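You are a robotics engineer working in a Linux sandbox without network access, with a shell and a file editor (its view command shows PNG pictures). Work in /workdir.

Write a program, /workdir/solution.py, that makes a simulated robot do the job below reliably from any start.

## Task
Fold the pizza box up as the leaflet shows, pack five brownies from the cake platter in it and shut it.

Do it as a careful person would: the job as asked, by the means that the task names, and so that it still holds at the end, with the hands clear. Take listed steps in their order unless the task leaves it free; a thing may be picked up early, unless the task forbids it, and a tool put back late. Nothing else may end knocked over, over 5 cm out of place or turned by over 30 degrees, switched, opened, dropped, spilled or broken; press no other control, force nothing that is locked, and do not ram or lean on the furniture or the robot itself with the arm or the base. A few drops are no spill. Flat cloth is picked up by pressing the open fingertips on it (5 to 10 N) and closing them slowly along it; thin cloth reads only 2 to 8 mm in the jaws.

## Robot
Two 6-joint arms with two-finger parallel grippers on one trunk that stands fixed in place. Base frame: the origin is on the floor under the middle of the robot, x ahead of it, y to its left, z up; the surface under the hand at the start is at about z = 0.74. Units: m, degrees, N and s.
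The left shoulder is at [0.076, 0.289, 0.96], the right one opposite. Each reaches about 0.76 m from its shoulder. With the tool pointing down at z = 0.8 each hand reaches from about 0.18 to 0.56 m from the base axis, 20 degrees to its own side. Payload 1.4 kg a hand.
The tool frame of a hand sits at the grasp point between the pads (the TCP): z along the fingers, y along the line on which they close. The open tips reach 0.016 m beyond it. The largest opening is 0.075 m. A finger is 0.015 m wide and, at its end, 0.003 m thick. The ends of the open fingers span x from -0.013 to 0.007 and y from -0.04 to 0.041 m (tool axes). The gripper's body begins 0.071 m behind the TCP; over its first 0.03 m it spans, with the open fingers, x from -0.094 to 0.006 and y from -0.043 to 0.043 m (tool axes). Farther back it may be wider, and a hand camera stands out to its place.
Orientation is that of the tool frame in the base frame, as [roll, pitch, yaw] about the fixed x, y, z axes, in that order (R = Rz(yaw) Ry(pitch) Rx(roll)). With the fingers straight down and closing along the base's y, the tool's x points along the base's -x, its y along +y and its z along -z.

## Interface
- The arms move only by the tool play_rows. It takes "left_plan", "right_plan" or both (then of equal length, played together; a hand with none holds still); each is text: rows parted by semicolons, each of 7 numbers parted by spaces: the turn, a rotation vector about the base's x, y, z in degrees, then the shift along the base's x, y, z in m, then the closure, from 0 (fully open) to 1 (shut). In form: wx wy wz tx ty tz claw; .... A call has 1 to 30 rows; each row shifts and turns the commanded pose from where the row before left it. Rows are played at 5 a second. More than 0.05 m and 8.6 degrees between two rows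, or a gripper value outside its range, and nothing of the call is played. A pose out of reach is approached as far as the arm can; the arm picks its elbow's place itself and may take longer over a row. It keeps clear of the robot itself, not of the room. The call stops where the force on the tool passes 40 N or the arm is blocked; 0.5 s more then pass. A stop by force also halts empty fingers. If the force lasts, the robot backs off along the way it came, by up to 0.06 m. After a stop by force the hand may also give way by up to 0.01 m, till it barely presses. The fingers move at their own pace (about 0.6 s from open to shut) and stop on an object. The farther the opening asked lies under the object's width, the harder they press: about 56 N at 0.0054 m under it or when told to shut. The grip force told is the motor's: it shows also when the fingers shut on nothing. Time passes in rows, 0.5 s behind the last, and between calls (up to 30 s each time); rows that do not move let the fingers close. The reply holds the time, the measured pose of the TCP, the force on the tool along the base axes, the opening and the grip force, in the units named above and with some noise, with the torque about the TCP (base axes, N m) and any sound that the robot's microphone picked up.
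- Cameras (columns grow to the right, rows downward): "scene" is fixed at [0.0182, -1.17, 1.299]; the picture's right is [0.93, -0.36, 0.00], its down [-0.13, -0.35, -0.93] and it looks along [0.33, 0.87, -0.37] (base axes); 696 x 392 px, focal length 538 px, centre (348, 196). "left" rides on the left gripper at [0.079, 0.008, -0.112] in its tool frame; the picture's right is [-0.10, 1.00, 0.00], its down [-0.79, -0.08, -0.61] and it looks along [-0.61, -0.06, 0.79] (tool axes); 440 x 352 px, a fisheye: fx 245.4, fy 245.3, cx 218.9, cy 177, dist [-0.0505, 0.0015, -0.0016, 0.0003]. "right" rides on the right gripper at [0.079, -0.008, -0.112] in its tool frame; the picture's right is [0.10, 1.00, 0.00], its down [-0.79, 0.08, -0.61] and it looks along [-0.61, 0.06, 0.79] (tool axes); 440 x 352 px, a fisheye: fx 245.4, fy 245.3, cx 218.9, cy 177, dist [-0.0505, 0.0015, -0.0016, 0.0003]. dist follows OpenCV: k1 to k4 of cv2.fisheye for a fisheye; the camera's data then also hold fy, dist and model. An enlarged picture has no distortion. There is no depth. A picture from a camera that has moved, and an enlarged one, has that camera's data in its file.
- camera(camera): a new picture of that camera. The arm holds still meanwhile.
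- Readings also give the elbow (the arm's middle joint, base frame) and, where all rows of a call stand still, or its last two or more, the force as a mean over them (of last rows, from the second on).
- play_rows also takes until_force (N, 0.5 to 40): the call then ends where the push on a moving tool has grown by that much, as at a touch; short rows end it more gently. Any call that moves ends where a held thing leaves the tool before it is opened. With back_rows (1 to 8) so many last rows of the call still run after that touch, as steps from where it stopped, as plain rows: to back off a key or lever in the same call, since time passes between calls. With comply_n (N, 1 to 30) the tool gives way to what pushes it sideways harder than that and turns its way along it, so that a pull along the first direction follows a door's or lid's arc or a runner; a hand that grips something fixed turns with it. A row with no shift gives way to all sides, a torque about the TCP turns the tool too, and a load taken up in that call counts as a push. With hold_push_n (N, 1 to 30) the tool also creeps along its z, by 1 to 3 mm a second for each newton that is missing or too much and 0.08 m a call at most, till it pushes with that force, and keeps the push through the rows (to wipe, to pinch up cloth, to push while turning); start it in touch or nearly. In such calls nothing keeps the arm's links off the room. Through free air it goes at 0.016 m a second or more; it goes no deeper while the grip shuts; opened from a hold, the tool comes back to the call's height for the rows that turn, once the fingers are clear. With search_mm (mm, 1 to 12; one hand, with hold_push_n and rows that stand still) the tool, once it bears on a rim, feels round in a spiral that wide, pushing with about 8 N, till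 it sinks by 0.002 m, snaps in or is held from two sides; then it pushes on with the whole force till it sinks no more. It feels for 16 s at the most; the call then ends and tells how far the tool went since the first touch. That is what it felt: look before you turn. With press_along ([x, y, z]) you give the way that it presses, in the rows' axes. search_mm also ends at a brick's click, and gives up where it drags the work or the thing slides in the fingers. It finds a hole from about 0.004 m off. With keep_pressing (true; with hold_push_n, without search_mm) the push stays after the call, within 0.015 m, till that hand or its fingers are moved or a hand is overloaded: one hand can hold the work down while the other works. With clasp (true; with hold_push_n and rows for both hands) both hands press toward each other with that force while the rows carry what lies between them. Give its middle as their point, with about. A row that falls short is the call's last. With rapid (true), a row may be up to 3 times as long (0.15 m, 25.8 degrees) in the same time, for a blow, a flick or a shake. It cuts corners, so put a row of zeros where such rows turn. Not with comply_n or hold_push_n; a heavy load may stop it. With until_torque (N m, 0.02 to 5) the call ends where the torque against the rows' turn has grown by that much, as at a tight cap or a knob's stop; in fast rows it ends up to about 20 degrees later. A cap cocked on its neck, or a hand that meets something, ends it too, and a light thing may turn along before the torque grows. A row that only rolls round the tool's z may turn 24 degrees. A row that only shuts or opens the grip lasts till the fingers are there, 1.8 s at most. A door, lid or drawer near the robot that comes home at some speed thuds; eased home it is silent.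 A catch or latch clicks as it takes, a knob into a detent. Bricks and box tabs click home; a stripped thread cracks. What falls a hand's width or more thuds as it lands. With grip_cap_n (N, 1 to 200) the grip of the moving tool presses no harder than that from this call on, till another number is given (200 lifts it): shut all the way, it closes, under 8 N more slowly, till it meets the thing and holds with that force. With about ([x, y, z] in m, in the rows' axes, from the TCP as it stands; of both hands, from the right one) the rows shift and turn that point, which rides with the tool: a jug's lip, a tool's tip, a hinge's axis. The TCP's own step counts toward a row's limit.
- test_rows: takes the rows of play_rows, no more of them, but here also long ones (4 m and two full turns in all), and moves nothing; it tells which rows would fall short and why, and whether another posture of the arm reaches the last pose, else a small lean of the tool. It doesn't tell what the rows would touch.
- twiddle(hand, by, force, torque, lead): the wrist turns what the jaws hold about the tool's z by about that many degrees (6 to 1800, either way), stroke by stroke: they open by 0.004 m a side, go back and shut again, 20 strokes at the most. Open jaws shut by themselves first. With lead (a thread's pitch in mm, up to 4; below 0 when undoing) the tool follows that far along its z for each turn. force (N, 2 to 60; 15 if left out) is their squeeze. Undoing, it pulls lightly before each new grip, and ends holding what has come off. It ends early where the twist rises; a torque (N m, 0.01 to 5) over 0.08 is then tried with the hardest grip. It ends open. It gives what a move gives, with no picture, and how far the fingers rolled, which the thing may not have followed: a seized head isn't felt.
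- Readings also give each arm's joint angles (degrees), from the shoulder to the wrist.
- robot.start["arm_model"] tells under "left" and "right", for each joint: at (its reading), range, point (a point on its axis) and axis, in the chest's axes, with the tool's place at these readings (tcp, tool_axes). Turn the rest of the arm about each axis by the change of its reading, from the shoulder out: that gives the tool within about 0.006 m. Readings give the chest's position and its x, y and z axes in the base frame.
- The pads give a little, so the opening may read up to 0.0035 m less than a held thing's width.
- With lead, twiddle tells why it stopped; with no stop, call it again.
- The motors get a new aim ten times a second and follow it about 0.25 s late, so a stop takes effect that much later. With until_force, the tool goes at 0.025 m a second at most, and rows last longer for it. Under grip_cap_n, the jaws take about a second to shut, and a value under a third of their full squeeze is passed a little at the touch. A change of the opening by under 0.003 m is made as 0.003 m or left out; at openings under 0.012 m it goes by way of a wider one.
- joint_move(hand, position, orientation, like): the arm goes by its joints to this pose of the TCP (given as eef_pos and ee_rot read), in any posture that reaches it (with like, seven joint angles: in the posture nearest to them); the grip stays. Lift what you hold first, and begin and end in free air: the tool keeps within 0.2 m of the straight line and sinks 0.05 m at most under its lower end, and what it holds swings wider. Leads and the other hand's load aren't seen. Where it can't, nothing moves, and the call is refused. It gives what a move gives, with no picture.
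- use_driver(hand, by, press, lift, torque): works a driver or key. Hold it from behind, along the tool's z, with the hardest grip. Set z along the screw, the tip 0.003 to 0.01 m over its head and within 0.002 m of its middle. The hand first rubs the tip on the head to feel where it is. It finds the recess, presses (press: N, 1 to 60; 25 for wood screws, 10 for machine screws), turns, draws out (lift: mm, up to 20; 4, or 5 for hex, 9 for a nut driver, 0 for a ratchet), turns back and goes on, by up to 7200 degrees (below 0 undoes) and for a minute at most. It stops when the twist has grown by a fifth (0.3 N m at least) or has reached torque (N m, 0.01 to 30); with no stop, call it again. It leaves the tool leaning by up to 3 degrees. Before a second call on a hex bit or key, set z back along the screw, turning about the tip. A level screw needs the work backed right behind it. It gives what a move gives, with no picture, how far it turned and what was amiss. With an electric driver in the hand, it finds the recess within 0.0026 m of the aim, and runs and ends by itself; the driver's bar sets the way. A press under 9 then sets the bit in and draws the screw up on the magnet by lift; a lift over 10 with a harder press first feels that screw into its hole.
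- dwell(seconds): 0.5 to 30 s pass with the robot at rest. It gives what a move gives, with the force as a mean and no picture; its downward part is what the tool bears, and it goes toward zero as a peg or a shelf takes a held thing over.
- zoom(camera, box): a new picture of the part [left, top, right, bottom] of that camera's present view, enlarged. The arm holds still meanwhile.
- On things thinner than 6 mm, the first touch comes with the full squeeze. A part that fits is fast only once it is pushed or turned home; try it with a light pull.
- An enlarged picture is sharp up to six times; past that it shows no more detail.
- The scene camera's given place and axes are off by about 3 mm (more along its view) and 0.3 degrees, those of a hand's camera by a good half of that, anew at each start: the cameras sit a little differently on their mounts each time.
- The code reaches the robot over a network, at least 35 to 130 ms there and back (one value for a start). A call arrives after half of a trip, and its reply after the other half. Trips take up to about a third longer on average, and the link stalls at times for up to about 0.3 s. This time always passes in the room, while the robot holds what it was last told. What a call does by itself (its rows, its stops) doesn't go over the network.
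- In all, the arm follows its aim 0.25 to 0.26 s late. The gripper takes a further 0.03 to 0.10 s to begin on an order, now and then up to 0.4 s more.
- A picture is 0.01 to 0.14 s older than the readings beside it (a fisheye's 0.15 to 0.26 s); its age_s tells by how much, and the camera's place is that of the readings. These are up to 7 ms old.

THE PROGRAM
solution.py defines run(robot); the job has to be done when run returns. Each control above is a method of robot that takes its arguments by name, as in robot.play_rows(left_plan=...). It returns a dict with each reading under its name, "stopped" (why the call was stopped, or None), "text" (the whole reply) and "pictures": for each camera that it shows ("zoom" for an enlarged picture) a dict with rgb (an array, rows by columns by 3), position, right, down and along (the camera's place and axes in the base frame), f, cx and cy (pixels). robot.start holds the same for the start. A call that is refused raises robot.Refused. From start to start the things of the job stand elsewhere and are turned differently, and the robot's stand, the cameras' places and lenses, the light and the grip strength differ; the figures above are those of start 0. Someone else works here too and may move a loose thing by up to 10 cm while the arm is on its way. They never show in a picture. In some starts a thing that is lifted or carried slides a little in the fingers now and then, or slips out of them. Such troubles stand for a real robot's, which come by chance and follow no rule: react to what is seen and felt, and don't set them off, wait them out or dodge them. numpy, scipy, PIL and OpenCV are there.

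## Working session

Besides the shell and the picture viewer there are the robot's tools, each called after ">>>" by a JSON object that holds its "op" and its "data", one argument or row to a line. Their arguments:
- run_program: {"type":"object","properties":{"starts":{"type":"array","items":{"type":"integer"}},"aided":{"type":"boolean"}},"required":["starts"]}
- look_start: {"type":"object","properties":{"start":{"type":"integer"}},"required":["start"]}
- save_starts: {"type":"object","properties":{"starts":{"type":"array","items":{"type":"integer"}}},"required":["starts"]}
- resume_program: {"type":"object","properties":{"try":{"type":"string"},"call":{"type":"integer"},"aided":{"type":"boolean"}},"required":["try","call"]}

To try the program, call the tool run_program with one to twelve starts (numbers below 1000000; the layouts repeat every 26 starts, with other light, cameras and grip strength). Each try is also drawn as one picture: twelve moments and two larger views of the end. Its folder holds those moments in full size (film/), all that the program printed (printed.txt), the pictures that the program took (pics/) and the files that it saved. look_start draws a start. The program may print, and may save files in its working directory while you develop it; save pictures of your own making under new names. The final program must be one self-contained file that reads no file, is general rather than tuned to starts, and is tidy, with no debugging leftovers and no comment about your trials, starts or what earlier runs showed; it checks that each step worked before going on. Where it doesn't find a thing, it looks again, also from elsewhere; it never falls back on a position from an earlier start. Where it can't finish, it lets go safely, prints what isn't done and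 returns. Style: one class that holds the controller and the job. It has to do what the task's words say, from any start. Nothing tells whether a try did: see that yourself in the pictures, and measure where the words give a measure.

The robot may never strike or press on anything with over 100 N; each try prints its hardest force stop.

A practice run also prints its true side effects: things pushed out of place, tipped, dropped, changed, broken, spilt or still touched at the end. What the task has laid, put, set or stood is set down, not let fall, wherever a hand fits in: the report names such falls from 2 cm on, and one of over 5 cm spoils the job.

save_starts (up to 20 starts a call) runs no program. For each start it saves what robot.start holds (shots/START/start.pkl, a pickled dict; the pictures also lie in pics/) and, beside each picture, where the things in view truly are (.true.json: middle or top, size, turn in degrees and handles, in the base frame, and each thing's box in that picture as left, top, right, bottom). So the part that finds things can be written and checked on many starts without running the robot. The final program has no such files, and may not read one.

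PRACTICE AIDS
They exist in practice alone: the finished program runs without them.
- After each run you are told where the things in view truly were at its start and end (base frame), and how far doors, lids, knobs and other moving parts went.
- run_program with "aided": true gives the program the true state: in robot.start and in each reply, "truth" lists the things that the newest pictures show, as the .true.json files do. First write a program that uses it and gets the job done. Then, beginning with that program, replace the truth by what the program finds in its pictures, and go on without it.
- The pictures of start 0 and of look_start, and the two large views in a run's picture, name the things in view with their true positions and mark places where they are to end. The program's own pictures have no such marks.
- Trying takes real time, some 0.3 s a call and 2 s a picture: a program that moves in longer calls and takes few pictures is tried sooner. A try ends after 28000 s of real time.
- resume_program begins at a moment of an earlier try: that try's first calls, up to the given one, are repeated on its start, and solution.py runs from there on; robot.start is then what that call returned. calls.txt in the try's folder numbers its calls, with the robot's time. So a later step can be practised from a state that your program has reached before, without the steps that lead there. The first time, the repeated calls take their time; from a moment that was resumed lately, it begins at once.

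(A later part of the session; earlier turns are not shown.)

```bash
cd /workdir; cat src/c_move.py src/d_job.py
```

```text
    def snap(self, hand):
        """A picture from a hand's camera, without its colour cast: the gripper's body, at the bottom, is grey."""
        picture = self.robot.camera(camera=hand)['pictures'][hand]
        grey = picture['rgb'][300:, 170:280].mean((0, 1))
        gain = self.gain.setdefault(hand, grey.mean() / grey)
        return {**picture, 'rgb': np.clip(picture['rgb'] * gain, 0, 255).astype(np.uint8)}

    def balance(self, hand, picture):
        """Set the colours of a hand's camera so that the flat blank has the usual colour of card."""
        view = self.from_above(hand, picture, CARD, self.state[BOX][:2] - (0.09, 0.25), (36, 70), 0.005)
        _, warmth, light = colour_planes(view)
        card = view[(warmth > 0.17) & (light > 2 * DARK)]
        if len(card) > 300:
            self.gain[hand] *= CARD_COLOUR / np.median(card, 0)

    def overhead(self, hand, x, y, height, yaw, pitch):
        """Take a hand to a view of the table; y and yaw are given as for the left hand."""
        self.glide(hand, Way(vec(x, y * SIDE[hand], TABLE + height), attitude(yaw * SIDE[hand], pitch), OPEN, np.zeros(6)))

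    def look(self, hand):
        """Find the box from where the hand is, or else from farther off."""
        for view in (None, (0.28, 0.1, 0.22, 0, -6), (0.3, 0.25, 0.23, -40, -3), (0.3, 0, 0.2, -20, 0), (0.4, 0.2, 0.2, -70, 0)):
            if view:
                self.let_go()
                self.overhead(hand, *view)
            picture = self.snap(hand)
            if self.observe(hand, picture):
                return picture
        raise GiveUp('the box is not to be seen')

    # ------------------------------------------------------------ what the arms can reach

    def way(self, point, tool, width, tip=TIP, force=NONE, at=None):
        """A waypoint, given in the box frame: the tool's point tip is there, and pushes with force (or at does)."""
        origin, axes = self.box_frame()
        tool = axes @ tool
        arm, force = np.broadcast_arrays(tool @ (tip if at is None else at), force @ axes.T)
        return Way(origin + point @ axes.T - tool @ tip, tool, width, np.concatenate([force, cross(arm, force)], -1))

    def carried(self, way, place):
        """The waypoint as it would be if the box stood at this place (x, y, yaw)."""
        swing = spin((place[..., 2:] - self.state[BOX][2]) * Z)
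        return Way(place * [1, 1, 0] + TABLE * Z + apply(swing, way.tcp - self.box_frame()[0]), swing @ way.tool, way.width,
                   np.concatenate([apply(swing, way.wrench[..., :3]), apply(swing, way.wrench[..., 3:])], -1))

    def motor_angles(self, hand, way):
        """The joints' readings at a waypoint, how far the command must lie beyond them, and the reach to spare."""
        errors = self.state[ARM[hand]]
        q, spare = inverse(self.root[hand] + errors[12:15], way.tcp, way.tool)
        jacobian, weight = forward(self.root[hand], q)[2:4]
        give = apply(undo(jacobian), way.wrench) / STIFFNESS
        strain = np.linalg.norm(apply(jacobian[..., :3, :], give), axis=-1)
        give = give * (MOST_STRAIN / np.maximum(strain, MOST_STRAIN))[..., None]
        return q - errors[:6] - errors[6:12] * weight + FLEX * give, give, np.minimum(spare - 0.004, 0.4 * (0.125 - strain))

    def margin(self, hand, way):
        """How far a waypoint is within the arm's limits, in degrees of its joints or in mm."""
        q, give, spare = self.motor_angles(hand, way)
        tcp, tool, *_, forearm = forward(self.root[hand], q + give)
        hull = tcp[..., None, :] + HULL @ undo(tool)
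        ledge = (outside(hull, *LEDGE) - LEDGE_GAP - 0.012 * (np.abs(hull[..., 1]) > 0.22)).min(-1)
        ledge = np.minimum(ledge, outside(hull - self.root[hand], *COLUMN).min(-1) - LEDGE_GAP)
        for points, gap in ((hull, 0.046), (forearm, 0.09)):
            ledge = np.minimum(ledge, np.linalg.norm(points[..., :2] - POLE, axis=-1).min(-1) - gap)
        joints = [np.minimum(a - JOINT_RANGE[:, 0], JOINT_RANGE[:, 1] - a).min(-1) for a in (q, q + give)]
        elbow = np.minimum(q, q + give)[..., 2] - ELBOW_BEND - np.radians(8)
        return np.minimum(1000 * np.minimum(spare, ledge - self.shy[hand]), np.degrees(np.min([elbow, *joints], 0)))

    def leeway(self, way, points):
        """The gap in mm between a hand at a waypoint and points that are given in the box frame."""
        origin, axes = self.box_frame()
        local = (origin + np.r_[points, [-Z]] @ axes.T - way.tcp[..., None, :]) @ way.tool
        body = np.minimum(outside(local, vec(-0.044, 0, -0.13), vec(0.05, 0.06, 0.07)),
                          outside(local, vec(0.05, 0, -0.125), vec(0.05, 0.02, 0.025)))
        local[..., 1] = np.abs(np.abs(local[..., 1]) - np.asarray(way.width)[..., None] / 2)
        normals, distances = finger_faces(0)
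        return 1000 * np.minimum((local @ normals.T - distances).max(-1), body).min(-1)

    # ------------------------------------------------------------ moving the arms

    def rebase(self, hand, width, stopped=False):
        """Take the arm's present pose as the start of its next move. After a stop the robot does so, too."""
        q = inverse(self.root[hand], *self.read_pose(hand))[0]
        lag = 0 * q if stopped else inverse(self.root[hand], *self.command[hand])[0] - q
        self.lag[hand] = np.clip(lag, -2.5 * FRICTION_LAG, 2.5 * FRICTION_LAG)
        self.joints[hand], self.command[hand] = q, forward(self.root[hand], q + self.lag[hand])[:2]
        self.aim[hand] = Way(*self.true_pose(hand), width, np.zeros(6))

    def row_count(self, hand, way, step, by_joints):
        ends = sum(self.motor_angles(hand, stack([self.aim[hand], way]))[:2])
        tcp, tool = forward(self.root[hand], ends)[:2]
        swing = np.abs(ends[1] - ends[0]).max() / 0.23 if by_joints else np.linalg.norm(rotvec_of(tool[1] @ tool[0].T)) / 0.115
        return int(max(np.linalg.norm(tcp[1] - tcp[0]) / step, abs(way.width - self.aim[hand].width) / step, swing)) + 1

    def row(self, hand, way, share, by_joints):
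        """The row that goes on to this share of the leg to a waypoint. It allows for the joints' give and friction."""
        start = self.aim[hand]
        tcp, width, wrench = (start[k] + share * (way[k] - start[k]) for k in (0, 2, 3))
        if by_joints:
            first, last = sum(self.motor_angles(hand, stack([start, way]))[:2])
            q, give = first + (last - first) * (1 - np.cos(np.pi * share) + 2 * share) / 4, 0
        else:
            tool = spin(share * rotvec_of(way.tool @ start.tool.T)) @ start.tool
            q, give, _ = self.motor_angles(hand, Way(tcp, tool, width, wrench))
        lag, change = self.lag[hand], q - self.joints[hand]
        most = np.maximum(FRICTION_LAG, np.abs(lag) - 0.2 * np.abs(change))
        self.lag[hand] = np.clip(lag + 6 * change, -np.where(lag < 0, most, FRICTION_LAG), np.where(lag > 0, most, FRICTION_LAG))
        (from_tcp, from_tool), (tcp, tool) = self.command[hand], forward(self.root[hand], q + give + self.lag[hand])[:2]
        self.joints[hand], self.command[hand] = q, (tcp, tool)
        return np.r_[np.degrees(rotvec_of(tool @ from_tool.T)), tcp - from_tcp, np.clip(1 - width / OPEN, 0, 1)]

    def move(self, plans, step=0.035, still=0, by_joints=False, **options):
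        """Play each hand's waypoints, in step with the other's. Tells whether they were played to their end."""
        rows, legs = [], []
        last = max(map(len, plans.values())) - 1
        for leg in range(last + 1):
            ends = {hand: ways[min(leg, len(ways) - 1)] for hand, ways in plans.items()}
            count = max(self.row_count(hand, end, step, by_joints) for hand, end in ends.items())
            easing = [count - 0.25] * bool(still and leg == last)
            for share in np.r_[1:count, easing, count] / count:
                row = np.array([self.row(hand, end, share, by_joints) for hand, end in ends.items()])
                size = max(np.linalg.norm(row[:, :3], axis=1).max() / 8.5, np.linalg.norm(row[:, 3:6], axis=1).max() / 0.049)
                parts = int(size / (3 if by_joints else 1)) + 1
                rows += [row / ([parts] * 6 + [1])] * parts
                legs += [leg] * parts
            self.aim.update(ends)
        rows = np.array(rows + [rows[-1] * ([0] * 6 + [1])] * still)
        if still:                                          # the fingers answer sooner than the arm
            rows[1:, :, 6] = rows[:-1, :, 6].copy()
        for first in range(0, len(rows), 30):
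            texts = {hand + '_plan': ';'.join(' '.join('%.5f' % value for value in row) for row in rows[first:first + 30, number])
                     for number, hand in enumerate(plans)}
            self.reading = self.robot.play_rows(**texts, **options, **({'rapid': True} if by_joints else {}))
            self.clicks += self.reading['text'].count('click')
            stopped, short = self.reading['stopped'], re.search(r'out of reach[^(]*\(row (\d+)', self.reading['text'])
            if stopped:
                self.recover(plans)
                slipped = re.search(r'row (\d+).*held thing left', stopped)
                leg = legs[min(first + int(slipped.group(1)), len(legs)) - 1] if slipped else None
                return bool(slipped) and self.move({hand: ways[min(leg, len(ways) - 1):] for hand, ways in plans.items()},
                                                   step, still, by_joints, **options)
            if short:
                for number, hand in enumerate(plans):
                    self.take_back(hand, rows[first + int(short.group(1)) - 1:, number])
                return False
        return True

    def take_back(self, hand, rows):
        """Strike from the record of a hand's command the rows that were not played: all but a part of the first."""
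        told = re.search(hand + r' hand out of reach(.*?)short by ([\d.]+) m and ([\d.]+) deg', self.reading['text'])
        lacking = np.hypot(float(told.group(2)), 0.002 * float(told.group(3))) if told else 0
        rows[0] *= lacking / max(np.linalg.norm(rows[0, :6] * np.repeat([0.002, 1], 3)), lacking, 1e-6)
        self.shy[hand] += 0.001 * bool(told and 'meet the robot' in told.group(1))
        (tcp, tool), held = self.command[hand], self.aim[hand]
        for row in rows[::-1]:
            tcp, tool = tcp - row[3:6], spin(-np.radians(row[:3])) @ tool
        self.rebase(hand, held.width)
        self.command[hand], self.aim[hand] = (tcp, tool), self.aim[hand]._replace(wrench=held.wrench)

    def recover(self, moved):
        """After a stop, go on from where the arms are, and press on the box again."""
        for hand in HANDS:
            held = self.aim[hand]
            self.rebase(hand, held.width, stopped=True)
            if hand in self.bracing and hand not in moved:
                self.move({hand: [held._replace(tcp=self.aim[hand].tcp)]})

    def settle(self, plans, tolerance=0.002, **options):
        """Move through free air, and correct the last pose till it is met. Tells whether it nearly is."""
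        for _ in range(3):
            if self.move(plans, still=1, **options):
                for hand, ways in plans.items():
                    self.rebase(hand, ways[-1].width)
            miss = max(np.linalg.norm(self.aim[hand].tcp - ways[-1].tcp) for hand, ways in plans.items())
            if miss < tolerance:
                break
            plans, options = {hand: ways[-1:] for hand, ways in plans.items()}, {}
        return miss < max(tolerance, 0.005)

    def glide(self, hand, way, tolerance=0.02):
        """Travel to a waypoint in free air, over the top of the box. The other hand is parked first, if it is idle."""
        if OTHER[hand] not in self.bracing:
            self.park(OTHER[hand])
        return self.settle({hand: self.over_the_box(hand, way)}, tolerance, step=0.06, by_joints=True)

    def over_the_box(self, hand, way):
        height = TABLE + max(0.045 + self.rim()[:, 2].max(), 0.075)
        return [lifted(end, max(height - end.tcp[2], 0)) for end in (self.aim[hand], way) if end.tcp[2] < height - 0.01] + [way]

    def park(self, hand):
        spot = Way(vec(0.3, 0.45 * SIDE[hand], TABLE + 0.24), attitude(), OPEN, np.zeros(6))
        if np.linalg.norm(self.aim[hand].tcp - spot.tcp) > 0.03:
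            self.settle({hand: self.over_the_box(hand, spot)}, 0.03, step=0.06, by_joints=True)

    # ------------------------------------------------------------ laying the box ready for a step

    def survey(self):
        """Find the blank and the platter, and calibrate both arms on the blank from several sides."""
        first = self.search('right', self.snap('right'))
        self.reset(BOX, first, vec(0.03, 0.03, 0.1))
        for hand in HANDS:
            self.park(OTHER[hand])
            middle = SIDE[hand] * (self.state[BOX][1] - 0.09)
            for x, y, *pose in ((0.28, 0.05, 0.22, 0, -6), (0.33, 0.17, 0.16, -80, 0), (0.36, 0.05, 0.1, 35, 5)):
                self.overhead(hand, x, np.clip(middle + y, 0.03, 0.35), *pose)
                if hand not in self.sighted:
                    self.balance(hand, self.snap(hand))
                picture = self.look(hand)
                self.learn_fingertips(hand, picture)
                self.note_brownies(hand, picture)
        if len(self.loose) < 3:
            self.seek_brownies()
        if not self.loose:
            raise GiveUp('no brownies are to be seen')
        self.platter_edge = np.median([brownie[0] for brownie in self.loose]) - 0.036
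        self.table_edge = self.platter_edge - WORK_DEPTH

    def rim(self):
        """Points on the edges of all panels, in the box frame."""
        turns, shifts = fold_blank(self.state[FOLDS])
        return apply(turns[RIM_PANEL], RIM_POINT) + shifts[RIM_PANEL]

    def obstacles(self):
        return self.rim()[self.rim()[:, 2] > 0.008][::2]

    def room(self, places):
        """How many mm the box would have to spare at these places, toward the platter and the table's edge."""
        rim, (x, _, yaw) = self.rim()[::2], places.T
        far = (np.outer(np.cos(yaw), rim[:, 0]) - np.outer(np.sin(yaw), rim[:, 1]) - 0.008 * (rim[:, 2] > 0.012)).max(1)
        return 1000 * np.minimum(self.platter_edge - far - x + 0.004, x + np.minimum(0.1 * np.sin(yaw), 0) - self.table_edge - 0.035)

    def over_table(self, way):
        """How many mm the fingers keep off the platter and, where they are down on the table, off its edge."""
        x, _, z = np.moveaxis(way.tcp + TIP[2] * way.tool[..., 2] - TABLE * Z, -1, 0)
        half = (np.asarray(way.width) / 2 + 0.005) * np.abs(way.tool[..., 0, 1])
        return 1000 * np.minimum(self.platter_edge - x - half + 0.5 * np.maximum(z - 0.03, 0), x - half - self.table_edge + (z > 0.008))

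    def reach(self, hand, ways, places):
        """The least margin of a hand's waypoints, were the box at each of the places."""
        there = self.carried(stack(ways), places[:, None])
        return np.minimum(self.margin(hand, there), self.over_table(there)).min(1)

    def bench(self):
        """The place of the box (x, y, yaw) where both arms reach all of it."""
        return vec(min(0.376, self.platter_edge - 0.134), 0, 0)

    def places(self, turning=True):
        """Where the box is and where else it might stand, with the effort of getting it there."""
        here = self.state[BOX]
        places = np.array([here, *product(self.bench()[0] + np.arange(-0.096, 0.15, 0.012), np.arange(-0.1, 0.21, 0.05),
                                          np.radians(range(-21, 22, 7)) if turning else here[2:])])
        places = places[(self.room(places) > 0) | np.all(places == here, 1)]
        effort = np.abs(places - here) @ [15, 10, 2] + np.any(places != here, 1) + 0.2 * np.maximum(12 - self.room(places), 0)
        return places, effort + np.abs(places - self.bench()) @ [70, 45, 25]

    def plan(self, choices, places=None, effort=0):
        """The best of the choices, where the box is or else at one of the places: its score, itself and the place."""
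        places, best = self.state[None, BOX].copy() if places is None else places, (-np.inf,)
        for choice in sorted(choices, key=lambda choice: choice.cost):
            if 12 - choice.cost - np.min(effort) > best[0]:
                phases = choice.phases()
                margin = self.reach(choice.hand, phases[0][:1] + [way for phase in phases for way in phase[::-5]], places)
                if choice.braced:
                    margin = np.minimum(margin, self.reach(OTHER[choice.hand], [self.brace_way(OTHER[choice.hand])], places))
                scores = np.minimum(np.minimum(margin, 12), 3 * margin) - choice.cost - effort
                best = max(best, (scores.max(), choice, places[scores.argmax()]), key=lambda entry: entry[0])
        return best

    def arrange(self, choices):
        """Pick one of the choices, move the box to where that is in reach, and bring the hands to their posts."""
        if not choices[0].braced:
            self.let_go()
        for attempt in range(5):
            score, choice, place = self.plan(choices)
            if score < -4 - 3 * attempt or self.room(place[None])[0] < -6 - 15 * attempt:
                self.let_go()
                self.make_way(choices)
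                continue
            self.glide(choice.hand, choice.phases()[0][0])
            self.look(choice.hand)
            if np.linalg.norm((self.state[BOX] - place) * [1, 1, 0.2]) > 0.025:
                self.let_go()
            elif not choice.braced or self.bracing or self.brace(OTHER[choice.hand]):
                return choice
        raise GiveUp('the box cannot be brought to where it can be worked on')

    def make_way(self, choices):
        """Move the box to where one of the choices is in reach: by a side that is up, or else with a finger on it."""
        handles = [side for side in SIDES if self.angle(side) > 40]
        target = self.plan(choices, *self.places(bool(handles)))[2]
        movers = ([choice for side in handles for choice in self.side_choices(self.grip_phases, side)] if handles else
                  [Choice(0.1 * pitch + 20 * np.hypot(*spot), hand, partial(self.drag_phases, vec(*spot, CARD), turn(X, -SIDE[hand] * pitch) @ attitude(pitch=pitch)))
                   for hand, spot, pitch in product(HANDS, product((0, -0.05, 0.05), (0, -0.06, 0.06)), (0, 12, 24))])
        mover = self.plan([choice._replace(cost=choice.cost + self.strain(choice.hand, choice.phases()[1][-1], target[None])[0])
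                           for choice in movers])[1]
        self.glide(mover.hand, mover.phases()[0][0])
        self.look(mover.hand)
        if not handles:
            self.drag(mover, target)
        elif self.grip_side(mover):
            self.take_along(mover.hand, choices)
            self.release(mover.hand)
        self.look(mover.hand)

    def strain(self, hand, way, places):
        """A cost for the places that a hand can barely follow the box to."""
        return 2 * np.maximum(6 - self.reach(hand, [way], places), 0)

    def take_along(self, hand, choices):
        """Slide the box that a hand grips to the best place for one of the choices, and tell which that is."""
        places, effort = self.places()
        _, choice, place = self.plan(choices, places, effort + self.strain(hand, self.aim[hand], places))
        if np.any(place != self.state[BOX]):
            path = np.linspace(self.state[BOX], place, 4)[1:]
            self.move({hand: [self.carried(self.aim[hand], stop) for stop in path]}, step=0.02, still=1)
            self.state[BOX] = place
            self.disturb(0.004, 2)
        return choice

    def release(self, hand):
        """Open the jaws a little and lift them off the standing panel that they grip."""
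        way = self.aim[hand]._replace(width=0.03, wrench=np.zeros(6))
        self.settle({hand: [way, way._replace(tcp=way.tcp - 0.04 * way.tool[:, 2]), lifted(way, 0.085)]}, 0.03)
        self.disturb(0.002, 1)

    def drag_phases(self, spot, tool):
        """Waypoints to come over a spot of the box's floor, and to press on it with the shut fingers."""
        at = partial(self.way, tool=tool, width=0)
        return [[at(spot + up * Z) for up in (0.1, 0.02)],
                [at(spot + up * Z) for up in (0.012, 0.006, 0)] + [at(spot, force=-press * Z) for press in (3, 6, 10)]]

    def drag(self, choice, place):
        """Slide the flat blank to a place with a finger on it."""
        hand, (above, down) = choice.hand, choice.phases()
        self.settle({hand: above}, 0.01)
        self.move({hand: down})
        start, shift = self.true_pose(hand, loaded=True)[0], np.r_[(place - self.state[BOX])[:2], 0]
        pull = 5.5 * shift / (np.linalg.norm(shift) + 0.002) - 10 * Z
        pulling = down[-1]._replace(wrench=np.r_[pull, cross(down[-1].tool @ TIP, pull)])
        self.move({hand: [pulling, pulling._replace(tcp=pulling.tcp + 1.08 * shift)]}, step=0.014, still=2)
        end = pulling._replace(tcp=self.true_pose(hand, loaded=True)[0], wrench=0.5 * down[-1].wrench)
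        self.settle({hand: [end, lifted(end, 0.006), lifted(end, 0.11)._replace(width=OPEN)]}, 0.03)
        self.state[BOX][:2] += (end.tcp - start)[:2]
        self.disturb(0.008, 4)

    def brace_way(self, hand):
        return self.way(vec(-0.015, 0.078 * SIDE[hand], CARD), attitude(roll=-18 * SIDE[hand]), 0, force=-20 * Z)

    def brace(self, hand):
        """Hold the box's floor down with a hand's shut fingers. Tells whether they got there."""
        way = self.brace_way(hand)
        if self.settle({hand: self.over_the_box(hand, lifted(way, 0.02))}, 0.008, step=0.06, by_joints=True):
            self.move({hand: [lifted(way, height) for height in (0.012, 0.006, 0)]
                       + [way._replace(wrench=share * way.wrench) for share in (0.15, 0.35, 0.65, 1)]})
            self.bracing.add(hand)
            self.disturb(0.002, 0.5)
            if self.reading[hand + '_contact_force'][2] < 10:
                self.let_go()
            self.observe(OTHER[hand], self.snap(OTHER[hand]))
        return hand in self.bracing

    def let_go(self):
        """Lift the hand that holds the box down, if one does."""
        for hand in self.bracing:
            way = self.aim[hand]._replace(tcp=self.true_pose(hand, loaded=True)[0])
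            self.settle({hand: [self.aim[hand]._replace(wrench=0.4 * way.wrench), lifted(way, 0.006), lifted(way, 0.1)]}, 0.03)
            self.disturb(0.002, 0.5)
        self.bracing.clear()
```

```bash
cd /workdir; cat src/e_two.py; cat /tmp/s24.py; cat dev/rep/lab.py
```

```text
    # ------------------------------------------------------------ lifting a panel off the table

    def pinch_way(self, hinge, along, tool, lean=0.0, width=None, press=0, up=0.0, squeeze=0.0):
        """The jaws are astride of a panel that lies nearly flat, with the inner fingertip on the panel's parent."""
        panel, (breadth, span, _) = PANELS[hinge], PINCH[hinge]
        width, inset = width or min(span + 0.012, OPEN), span - breadth * cos(self.angle(hinge))
        spot = panel.hinge + along * np.abs(cross(panel.outward, Z)) - inset * panel.outward + (CARD + up) * Z
        return self.way(spot, turn(cross(panel.outward, Z), lean) @ tool, width - squeeze,
                        TIP - np.sign(tool[:, 1] @ panel.outward) * (width / 2 + 0.001) * Y,
                        -press * (Z + 0.1 * (lean > 3) * panel.outward))

    def pinch_phases(self, hinge, along, tool):
        """Waypoints to come over a flat panel, to press beside its crease, and to come away after leaning over."""
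        at, (_, span, lean) = partial(self.pinch_way, hinge, along, tool), PINCH[hinge]
        return [[at(up=0.085), at(up=0.012)], [at(up=up) for up in (0.008, 0.004, 0)] + [at(press=press) for press in (4, 9, 14)],
                [at(lean, span, 7)], [at(lean, press=3), at(lean, up=0.006), at(17, up=0.03), at(up=0.085)]]

    def pinch(self, choice):
        """Lift a panel's edge: catch it with the outer fingertip, and lean the hand over on the inner one.
        Tells whether the edge stayed in the jaws."""
        hand, (above, down, ease, away), (hinge, _, tool) = choice.hand, choice.phases(), choice.phases.args
        at, rest, (breadth, span, lean) = partial(self.pinch_way, *choice.phases.args), self.angle(hinge), PINCH[hinge]
        press, crease = 22, cross(PANELS[hinge].outward, Z)
        self.settle({hand: above[1:]}, 0.0025)
        self.move({hand: down}, still=1)
        tilt = -2.2 * 0.07 / span - np.degrees(self.in_box(hand, TIP)[1][2, 1]) * np.sign(tool[:, 1] @ PANELS[hinge].outward)
        self.move({hand: [at(tilt / 2, press=14), at(tilt, press=15), at(tilt, press=19), at(tilt, press=press)]})
        for _ in range(4):                                 # tilt on till the outer finger, too, bears on the table
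            if self.reading[hand + '_ft_torque'] @ self.box_frame()[1] @ crease < -0.29 * span * self.reading[hand + '_contact_force'][2]:
                tilt -= 1.1
                self.move({hand: [at(tilt, press=press)]})
        self.move({hand: [at(tilt, span, press, squeeze=0.013 if hinge in SIDES else 0.005)]}, still=2, grip_cap_n=14)
        inset, share = self.width(hand) - breadth * cos(rest), np.linspace(0, 1, 10)[1:]
        height = np.minimum(breadth * sin(rest) + inset * sin(lean * share), 0.8 * breadth)
        widths, squeezes = inset * cos(lean * share) + np.sqrt(breadth ** 2 - height ** 2), 0.008 + 0.012 * share
        self.move({hand: [at(lean * part, width, press, squeeze=squeeze) for part, width, squeeze in zip(share, widths, squeezes)]},
                  step=0.05, still=15, grip_cap_n=14)
        held = self.width(hand) > widths[-1] - squeezes[-1] + 0.005
        self.settle({hand: ease + away}, 0.03, grip_cap_n=200)
        self.disturb(0.004, 1.5)
        self.expect(hinge, *((max(rest + 3, 19), 3) if held else (max(rest, 7), 4.9)))
        self.look(hand)
        return held

    # ------------------------------------------------------------ the sides

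    @staticmethod
    def side_choices(phases, side, pitches=(0, 12, 25)):
        """Ways to work on a side: with either hand, somewhere along it, the tool leaning toward the hand's own side."""
        return [Choice(15 * abs(along) + 0.08 * pitch + (yaw == 90 * SIDE[hand]), hand,
                       partial(phases, side, along, turn(X, -SIDE[hand] * pitch) @ attitude(yaw)))
                for hand, along, yaw, pitch in product(HANDS, (0, 0.035, -0.035, 0.07, -0.07), (90, -90), pitches)]

    def side_way(self, side, along, tool, angle, depth, moment=0, press=2):
        """The shut jaws hold a side at an angle, their tips so far from its crease."""
        panel = PANELS[side]
        swing = turn(cross(panel.outward, Z), angle - 90)
        way = self.way(panel.hinge + along * Y + CARD / 2 * Z + depth * swing[:, 2], swing @ tool, 0, force=-press * Z)
        return way._replace(wrench=way.wrench + np.r_[NONE, moment * self.box_frame()[1] @ cross(panel.outward, Z)])

    def grip_phases(self, side, along, tool):
        """Waypoints to come astride of a side whose edge is off the table, and to shut the jaws, which stands it up."""
        panel, rest = PANELS[side], self.angle(side)
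        edge, height = SIDE_HEIGHT * cos(rest) + 0.01, np.clip(SIDE_HEIGHT * sin(rest) - 0.019, 0.004, 0.02)
        bear = np.interp(rest, (30, 60), (6, 0))

        def at(share, up=0.0, press=0):
            width = share * min(edge + 0.02, OPEN)
            return self.way(panel.hinge + along * Y + (0.003 + share * (edge - 0.003)) * panel.outward + (height + up) * Z,
                            turn(cross(Z, panel.outward), 4 * share) @ tool, width,
                            TIP + np.sign(tool[:, 1] @ panel.outward) * width / 2 * Y, -press * Z)

        return [[at(1, 0.09), at(1, 0.04), at(1)], [at(share, press=bear) for share in np.linspace(7 / 8, 0, 8)]
                + [self.side_way(side, along, tool, 90, height + 0.004, press=bear)]]

    def twist_side_phases(self, side, along, tool, depth=0.02):
        """Waypoints to turn a gripped side over till its ears meet the floor, and to stand it up again."""
        at = partial(self.side_way, side, along, tool, depth=depth)
        return [[at(angle, moment=np.interp(angle, (90, 125, 150), (0.1, 0.25, 0.5))) for angle in np.linspace(90, 150, 7)],
                [at(angle) for angle in (130, 110, 90)]]

    def grip_side(self, choice):
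        """Take hold of a side and tell whether that worked."""
        hand, (above, shut) = choice.hand, choice.phases()
        self.settle({hand: above[1:2]}, 0.003)
        self.move({hand: above[2:]}, step=0.02, still=1)
        self.move({hand: shut[:-1]}, grip_cap_n=30)
        self.move({hand: shut[-1:]}, still=2, grip_cap_n=200)
        self.disturb(0.006, 2)
        if self.layers(hand) == 1:
            self.aim[hand] = self.side_way(*choice.phases.args, 90, self.depth(hand))._replace(wrench=shut[-1].wrench)
            self.move({hand: [self.side_way(*choice.phases.args, 90, self.depth(hand))]})
            return True
        self.release(hand)
        self.expect(choice.phases.args[0], self.angle(choice.phases.args[0]) + 10, 12)
        return False

    def depth(self, hand):
        """How far the fingertips are over the crease of the upright side that they grip."""
        return self.in_box(hand, TIP)[0][2] - CARD / 2

    def layers(self, hand):
        """How many layers of card a hand's shut jaws hold."""
        return np.searchsorted([0.001, 0.0036, 0.009], self.width(hand))

    def twist_side(self, side, then):
        """Grip a side, turn it over so far that it springs back upright, and leave the box ready for what comes then."""
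        places, effort = self.places()
        grips = [grip for grip in self.side_choices(self.grip_phases, side) if self.plan([grip])[0] > -8] or self.side_choices(self.grip_phases, side)
        twists = [grip._replace(phases=partial(self.twist_side_phases, *grip.phases.args)) for grip in grips]
        twist = self.plan(twists, places, effort)[1]
        grip = self.arrange([grips[twists.index(twist)]._replace(cost=-8)])
        if self.grip_side(grip):
            depth = self.depth(grip.hand)
            self.take_along(grip.hand, [twist])
            over, back = twist.phases(depth=depth)
            self.move({grip.hand: over}, still=3)
            self.move({grip.hand: back}, still=1)
            self.expect(side, 80, 4)
            if self.layers(grip.hand) == 1:
                self.take_along(grip.hand, then)
            else:
                self.expect(side, 65, 18)
            self.release(grip.hand)
            for ear in EARS:
                if PANELS[ear].parent == side:
                    self.expect(ear, -5, 4)
        self.look(grip.hand)

    def fold_sides(self):
        """The side comes first whose edge is best within reach, and that lets the other one be brought there."""
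        sides = SIDES[::1 if self.table_edge < 0.205 else -1]
        pinches = [self.side_choices(self.pinch_phases, side, (0,)) for side in sides]
        for side, choices, then in zip(sides, pinches, (pinches[1], self.wall_choices())):
            for _ in range(12):
                if self.angle(side) < 16:
                    self.pinch(self.arrange(choices))
                elif self.angle(side) < 71:
                    self.twist_side(side, then)
            if self.angle(side) < 66:
                raise GiveUp('the %s does not stay up' % side)

    # ------------------------------------------------------------ the ears

    def posed(self, name, angles):
        """Rotation and shift that take a panel from the flat blank into the box frame, with some hinges at these angles."""
        folds = self.state[FOLDS].copy()
        folds[[HINGES.index(hinge) for hinge in angles]] = np.radians(list(angles.values()))
        return (part[NAMES.index(name)] for part in fold_blank(folds))

    def behind(self, hinge, angle, tool, lever, off, push, along=0):
        """The waypoint at which the shut fingers touch the back of a panel, so far from its crease."""
        panel, (rotation, shift) = PANELS[hinge], self.posed(hinge, {hinge: angle})
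        tip, back = rotation @ (panel.hinge + lever * panel.outward + along * Y) + shift, -rotation[:, 2]
        tip[2] = max(tip[2] + np.interp(angle, (-10, 30), (0.008, 0)), 0.02)
        normals, distances = finger_faces(0)
        edge = (RIM_POINT[RIM_PANEL == NAMES.index(hinge)] @ rotation.T + shift - tip) @ tool + TIP
        rates = normals @ (back @ tool)
        crossings = (edge @ normals.T - distances) / np.where(np.abs(rates) < 1e-6, 1e-6, rates)
        enter, leave = np.where(rates > -1e-6, crossings, -1).max(1), np.where(rates > -1e-6, 1, crossings).min(1)
        clear = max([np.abs(back @ tool) @ vec(0.008, 0.003, 0), *leave[leave > enter]])
        return self.way(tip + (clear + CARD / 2 + off) * back, tool, 0, force=-push * back)

    def flatten_phases(self, side, pitch, yaw):
        """Waypoints to come down behind a standing side, to push it nearly flat onto the floor, and to let it rise."""
        start, (end, press), panel = self.angle(side), SIDE_PUSH, PANELS[side]
        tool, slant = turn(X, 10) @ attitude(yaw), 8 * (side == 'far side')

        def at(angle, off=0.0, load=0):
            swing = turn(cross(panel.outward, Z), angle)
            spot = np.interp(angle, (125, 150), (0.037, 0.044)) * panel.outward - (CARD / 2 + off) * Z
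            return self.way(panel.hinge + vec(0, -0.04, CARD / 2) + swing @ spot,
                            turn(Y, np.interp(angle, (90, 140), (-pitch, slant))) @ tool, 0, TIP + 0.008 * panel.outward,
                            load * (np.interp(angle, (start, 125, 143), (0.5, 4, 9)) * swing[:, 2] - np.interp(angle, (135, end), (0, press)) * Z))

        down = self.behind(side, start - 5, turn(Y, -pitch) @ tool, 0.046, 0.007, 0, -0.04)
        return [[lifted(down, 0.06), lifted(down, 0.03), down], [at(angle, load=1) for angle in np.linspace(start, end, 9)],
                [at(135, 0.002), at(110, 0.01), at(90, 0.018)]]

    def flatten_side(self, side):
        """A side that was turned over in the jaws still leans outward: push it farther, so that it rests upright."""
        choices = [Choice(0.15 * pitch + 0.03 * abs(yaw), 'right', partial(self.flatten_phases, side, pitch, yaw), True)
                   for pitch, yaw in product((0, 12, 24), (0, -25, 25))]
        above, over, back = self.arrange(choices).phases()
        self.settle({'right': above[1:2]}, 0.004)
        self.move({'right': above[2:] + over}, step=0.02, still=SET)
        self.settle({'right': back + [lifted(back[-1], 0.05)]}, 0.03)
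        self.disturb(0.003, 1)
        self.expect(side, 92, 4)
        for ear in EARS:
            if PANELS[ear].parent == side:
                self.expect(ear, -32, 12)
        self.look('right')

    def flatten_sides(self):
        for side in SIDES:
            self.flatten_side(side)

    def ear_phases(self, ear, pitch):
        """Waypoints to come down behind an ear, to push it right over, and to let it spring back."""
        start, sense, end = self.angle(ear), np.sign(PANELS[ear].hinge[:2]).prod(), EAR_PUSH[ear.split()[1]]

        def at(angle, off=0.0, push=0.0):
            yaw = np.interp(angle, (-25, 5, 30, 150), (0, -25, -25, 5) if 'near' in ear else (0, 0, 0, 25))
            lever = min(np.interp(angle, (70, 130), (0.054, 0.049)), np.interp(angle - start, (-4, 0, 25), (0.026, 0.042, 0.054)))
            return self.behind(ear, angle, turn(Y, -pitch) @ attitude(sense * yaw), lever, off, push)

        down = at(start - np.clip(2 * self.doubt(ear), 4, 20), 0.009)
        return [[lifted(down, 0.08), lifted(down, 0.04), down],
                [at(angle, push=np.interp(angle - start, (0, 30, 190), (0.3, 0.9, 1.9))) for angle in np.linspace(start, end, end // 12)],
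                [at(0.85 * end, 0.003), at(0.7 * end, 0.006), at(0.58 * end, 0.009), lifted(at(0.58 * end, 0.009), 0.08)]]

    def fold_ear(self, ear):
        """Push an ear in with one hand, while the other holds the box down."""
        hand = 'left' if 'front' in ear else 'right'
        if hand in self.bracing:
            self.let_go()
        choices = [Choice(0.15 * pitch, hand, partial(self.ear_phases, ear, pitch), True) for pitch in (0, 12, 24)]
        above, over, back = self.arrange(choices).phases()
        self.settle({hand: above[1:2]}, 0.004)
        self.move({hand: above[2:] + over}, step=0.025, still=SET if 'front' in ear else 2)
        self.settle({hand: back}, 0.03)
        self.disturb(0.003, 1)
        self.expect(PANELS[ear].parent, self.angle(PANELS[ear].parent) + 2, 4.5)
        self.expect(ear, EAR_PUSH[ear.split()[1]] / 2, 22)
        self.look(hand)

    def fold_ears(self):
        for ear in EARS * 3:
            if self.angle(ear) < 0.4 * EAR_PUSH[ear.split()[1]]:
                self.fold_ear(ear)
        if min(map(self.angle, EARS)) < 45:
            raise GiveUp('an ear does not stay folded in')

    def inspect(self, guesses):
        """Look at the whole box from above, and measure the hinges that have a guess (angle, spread) anew."""
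        self.let_go()
        self.glide('left', self.way(vec(0, 0.13, 0.15), attitude(-80), OPEN))
        for hinge, guess in guesses.items():
            self.expect(hinge, *guess)
        self.look('left')
        for hinge in guesses:
            if self.doubt(hinge) > 5:
                self.expect(hinge, self.angle(hinge), 4.5)
exec(open('/tmp/s22.py').read().split("def top_way")[0].replace("E=u(61,71); S=u(71,78)","E=u(72,82); S=u(84,92)"))
def roll(j,H=HOOK,D=DUCK,R=RAISE,S=SHIFT,O=OVER,P=PRESS,say=False,film=False,hold=SET):
    T=[]; n=lambda t:(lambda a:(T.append('%s%d,%d,%d'%(t,*a[:3])),a)[1])(note(j,t,say,film))
    j.stroke(H,still=0); n('H')
    if D: j.stroke(D,.025,0); n('D'); j.stroke(R,still=hold); n('R')
    j.stroke(S,.02,0); n('S'); j.stroke(O,.008); n('O'); j.stroke(P,.008); a=n('P'); T.append('z%d'%a[8])
    return T,a
# stage experiments in the replica, with an oracle in place of the pictures
import sys,os,time,io; os.environ['OMP_NUM_THREADS']=os.environ['OPENBLAS_NUM_THREADS']='1'
sys.path[:0]=['/workdir/dev/rep','/tmp']
import world, job, multiprocessing as mp
from job import *
cv2.setNumThreads(1); os.makedirs('/tmp/rep/x',exist_ok=True); os.chdir('/tmp/rep/x')
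class Lab(Dev):
    NOISE=1.0; ANGLE=2.0
    def keep(s): pass
    def learn_fingertips(s,*a): pass
    def snap(s,hand): s.reading={**s.reading,**s.robot.camera(camera=hand)}; return s.reading['pictures'][hand]
    def observe(s,hand,picture):
        if not s.w.blind: return super().observe(hand,picture)
        w,r=s.w,s.rng; o,R=w.box(); p=w.place(); tilt=np.arcsin(-R[2,1]); s.reset(TILT,tilt if s.state[TILT] else 0,0.01*(s.state[TILT]>0))
        o=o+R@(0.103*Y)-turn(Z,p[2])@(0.103*Y)
        s.reset(BOX,vec(*o[:2],np.radians(p[2]))+(s.bias+r.normal(size=3)*.6)*vec(.0012,.0012,.006)*s.NOISE,[.001,.001,.005])
        for h,a in w.angles().items():
            if s.doubt(h)>1 or abs(a-s.angle(h))>5: s.expect(h,a+r.normal()*s.ANGLE*(abs(a)>3),2)
        s.sighted.add(hand); s.say(s.head(),'SEE'); return True
    def jump(s,hand,way):
        q=s.motor_angles(hand,way)[0]; s.w.put_hand(hand,*forward(s.root[hand],q)[:2],way.width); s.w.advance(.1); s.reading=s.w.reply(); s.rebase(hand,way.width,True)
    def shot(s,text=''):
        if s.views is None: return
        im=np.concatenate([s.w.view(**v) for v in s.views],0); a=s.w.angles()
        for k,t in enumerate(('%.1f %s'%(s.w.t,text),' '.join('%s%.0f'%(n,s.A(n)) for n in s.show))): cv2.putText(im,t,(2,11+12*k),0,.38,(255,255,0),1)
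        s.frames.append(im)
    def film(s,every,views,show):
        s.views,s.show=views,show; s.next=0
        def hook(w):
            if every and w.t>=s.next: s.next=w.t+every; s.shot()
        s.w.hook=hook
    def save(s,cols=5,name='/tmp/a.png',pick=slice(None)):
        F=s.frames[pick]; F=F+[0*F[0]]*(-len(F)%cols); cv2.imwrite(name,np.concatenate([np.concatenate(F[i:i+cols],1) for i in range(0,len(F),cols)],0)[...,::-1])
    def A(s,*names): a=s.w.angles(); return vec(*[a[n] for n in HINGES if short(n) in names]) if len(names)>1 else [a[n] for n in HINGES if short(n)==names[0]][0]
    def peak(s,name):
        i=[short(n) for n in HINGES].index(name); v=np.degrees(s.w.peak[i]); s.w.peak[i]=-9; return v
def setup(seed,place=None,rests={},cls=None,log=False,blind=True,edge=None,**P):
    w=world.World(seed,blind=blind,**P); rests={[n for n in HINGES if short(n)==k][0]:v for k,v in rests.items()}
    if edge is not None:
        dx=edge-(w.m.geom('platter').pos[0]-.035)
        for g in ('table','platter'): w.m.geom(g).pos[0]+=dx
        for i in range(5): w.d.qpos[w.m.jnt_qposadr[w.m.body('b%d'%i).jntadr[0]]]+=dx
        w.m.bvh_aabb[w.m.body_bvhadr[0]:][:w.m.body_bvhnum[0],3]+=abs(dx)
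    j=(cls or Lab)(w); j.w=w; j.rng=r=np.random.default_rng(seed+77); j.bias=r.normal(size=3); j.frames=[]; j.views=None
    j.out=sys.stdout if log is True else open(log or '/dev/null','w')
    for h in HANDS:
        j.reset(ARM[h],w.err[h]+np.r_[np.zeros(12),r.normal(size=3)*.001*j.NOISE,np.zeros(6)],ARM_SPREAD*.1); j.jump(h,Way(vec(.3,.45*SIDE[h],.98),attitude(),OPEN,np.zeros(6)))
    if place is not None or rests: w.set_box(w.place() if place is None else vec(*place),rests); w.advance(.6)
    j.platter_edge=w.m.geom('platter').pos[0]-.036; j.table_edge=j.platter_edge-.35
    j.loose=[vec(*w.d.body('b%d'%i).xpos[:2],0,.9) for i in range(5)]
    b=w.blind; w.blind=True; j.observe('left',None); j.observe('right',None); w.blind=b; w.peak[:]=0; j.reading=w.reply(); return j
def _call(a):
    try: return _F(*a) if isinstance(a,tuple) else _F(a)
    except GiveUp as e: return 'GIVEUP %s'%e
def pmap(f,args):
    global _F; _F=f
    with mp.get_context('fork').Pool(2) as p: return p.map(_call,list(args),1)
def tips(j,h):
    p,R=j.w.tool(h); o,B=j.w.box(); w=j.w.d.qpos[j.w.fq[h]]
    return [((p+R@vec(-.001,k*(w[i]+.001),.016)-o)@B*1e3) for i,k in enumerate((1,-1))]
def con(j,least=.5,skip=('table',)):
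    nm=lambda n:short(n) if n in HINGES else n.replace('left','L').replace('right','R')
    return ' '.join('%s/%s:%.0f'%(nm(a),nm(b),v) for (a,b),v in j.w.contacts(least).items() if not(('table' in (a,b) or 'platter' in (a,b)) and not(a[:4] in('left','righ') or b[:4] in('left','righ'))))
def sweep(f,ranges,n,seed0=0,fmt='%5.2f',bins=4):
    """f(seed, params) -> score(s). Prints the mean score in each quarter of each parameter's range."""
    r=np.random.default_rng(seed0+5); K=[{k:(v[r.integers(len(v))] if isinstance(v,list) else r.uniform(*v)) for k,v in ranges.items()} for _ in range(n)]
    t=time.time(); R=pmap(f,[(seed0+i,k) for i,k in enumerate(K)]); ok=[i for i,x in enumerate(R) if not isinstance(x,str)]; S=np.array([R[i] for i in ok],float).reshape(len(ok),-1); K=[K[i] for i in ok]
    print('n',len(ok),'of',n,'mean',*[fmt%v for v in S.mean(0)],'%.0fs'%(time.time()-t)); pickle.dump((K,S,ok),open('/tmp/sweep.pkl','wb'))
    for k,v in ranges.items():
        b=np.array([v.index(x[k]) if isinstance(v,list) else int((x[k]-v[0])/(v[1]-v[0])*bins) for x in K]); m=len(v) if isinstance(v,list) else bins
        print('%-8s %-18s'%(k,str(v).replace(' ','')),' | '.join(' '.join(fmt%S[b==i,c].mean() for i in range(m) if (b==i).any()) for c in range(S.shape[1])),flush=True)
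    return K,S
def vary(seed):
    r=np.random.default_rng(seed+999); return dict(imp=r.choice([.995,.998,.999]),impratio=r.choice([3,10,30]),density=r.uniform(.5,.85))
def marg(cond=lambda k,s,i:True,fmt='%5.2f',bins=4):
    K,S,ok=pickle.load(open('/tmp/sweep.pkl','rb')); I=[n for n in range(len(K)) if cond(K[n],S[n],ok[n])]; K=[K[n] for n in I]; S=S[I]; print('n',len(I),'mean',*[fmt%v for v in S.mean(0)])
    for k in K[0]:
        v=[x[k] for x in K]; u=sorted(set(v),key=str if isinstance(v[0],str) else None); b=np.array([u.index(x) for x in v]) if len(u)<8 else np.argsort(np.argsort(v))*bins//len(v)
        print('%-8s %-18s'%(k,str(u).replace(' ','') if len(u)<8 else '%.3g..%.3g'%(u[0],u[-1])),' | '.join(' '.join(fmt%S[b==i,c].mean() for i in range(b.max()+1)) for c in range(S.shape[1])))
def section(j,text='',y0=30,y1=200,z1=125,k=1.15):
    """Side view (Y-Z) of the wall, the front ears and the left fingers."""
    w=j.w; o,B=w.box(); im=np.full((int(z1*k)+6,int((y1-y0)*k),3),255,np.uint8); px=lambda P:np.round(np.c_[(P[:,1]*1e3-y0)*k,(z1-P[:,2]*1e3)*k]*8).astype(np.int32)
    def geom(g,c,fill):
        m,d=w.m,w.d; t=m.geom_type[g]
        v=m.mesh_vert[m.mesh_vertadr[m.geom_dataid[g]]:][:m.mesh_vertnum[m.geom_dataid[g]]] if t==7 else m.geom_size[g]*np.array(list(product((-1,1),repeat=3)))
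        H=cv2.convexHull(px((v@d.geom_xmat[g].reshape(3,3).T+d.geom_xpos[g]-o)@B))
        cv2.fillPoly(im,[H],c,cv2.LINE_AA,3) if fill else cv2.polylines(im,[H],True,c,1,cv2.LINE_AA,3)
    for name,c,fill in (('floor',(200,170,120),1),('front wall',(200,120,0),1),('wall top',(0,0,0),1),('inner wall',(0,150,0),1),('far front ear',(255,0,0),0),('near front ear',(0,0,255),0),('leftf1',(90,90,90),0),('leftf-1',(90,90,90),0),('rightf1',(190,90,190),0),('rightf-1',(190,90,190),0)):
        for g in np.nonzero(w.m.geom_bodyid==w.m.body(name).id)[0]: geom(g,c,fill)
    a=j.A('FW','WT','IW'); cv2.putText(im,'%.0f %.0f %.0f E%.0f %.0f'%(*a,j.A('fFE'),j.A('nFE')),(2,10),0,.36,(0,0,0),1); cv2.putText(im,'%.1f S%.0f %.0f %s'%(w.t,j.A('fS'),j.A('nS'),text),(2,22),0,.36,(0,0,0),1); im[:,-1]=0; im[-1]=0; j.frames.append(im)
def cine(j,every,**k):
    j.next=j.w.t
    def hook(w):
        if w.t>=j.next: j.next=w.t+every; section(j,**k)
    j.w.hook=hook
def fresh(f,args):
    """Each call in a new fork, so that prepared worlds stay as they are."""
    global _F; _F=f
    with mp.get_context('fork').Pool(2,maxtasksperchild=1) as p: return p.map(_call,list(args),1)
def evolve(f,x,sigma,worlds,gens,pairs=24,rate=.5,name='/tmp/evo',fmt=lambda x:x.round(1).tolist()):
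    """f(world, x) -> (score, extras...). Antithetic search; sigma 0 keeps an entry fixed."""
    r=np.random.default_rng(int(time.time())); x=np.array(x,float); sigma=np.array(sigma,float); v=0*x; t=time.time()
    for g in range(gens):
        if os.path.exists(name+'.stop'): break
        E=r.normal(size=(pairs,)+x.shape); W=r.permutation(np.arange(max(pairs,worlds))%worlds)[:pairs]
        R=fresh(f,[(w,x+k*sigma*e) for w,e in zip(W,E) for k in (1,-1)]); n=max(len(a) for a in R if not isinstance(a,str)); R=np.array([[0]*n if isinstance(a,str) else a for a in R],float)
        d=R[0::2,0]-R[1::2,0]; d=np.clip(d/(np.abs(d).mean()+.05),-2.5,2.5); v=.4*v+rate*np.tensordot(d,E,1)/pairs; x=x+sigma*v
        print(g,'%.0fs'%(time.time()-t),R.mean(0).round(2),flush=True); np.save(name+'.npy',x)
    return x
```

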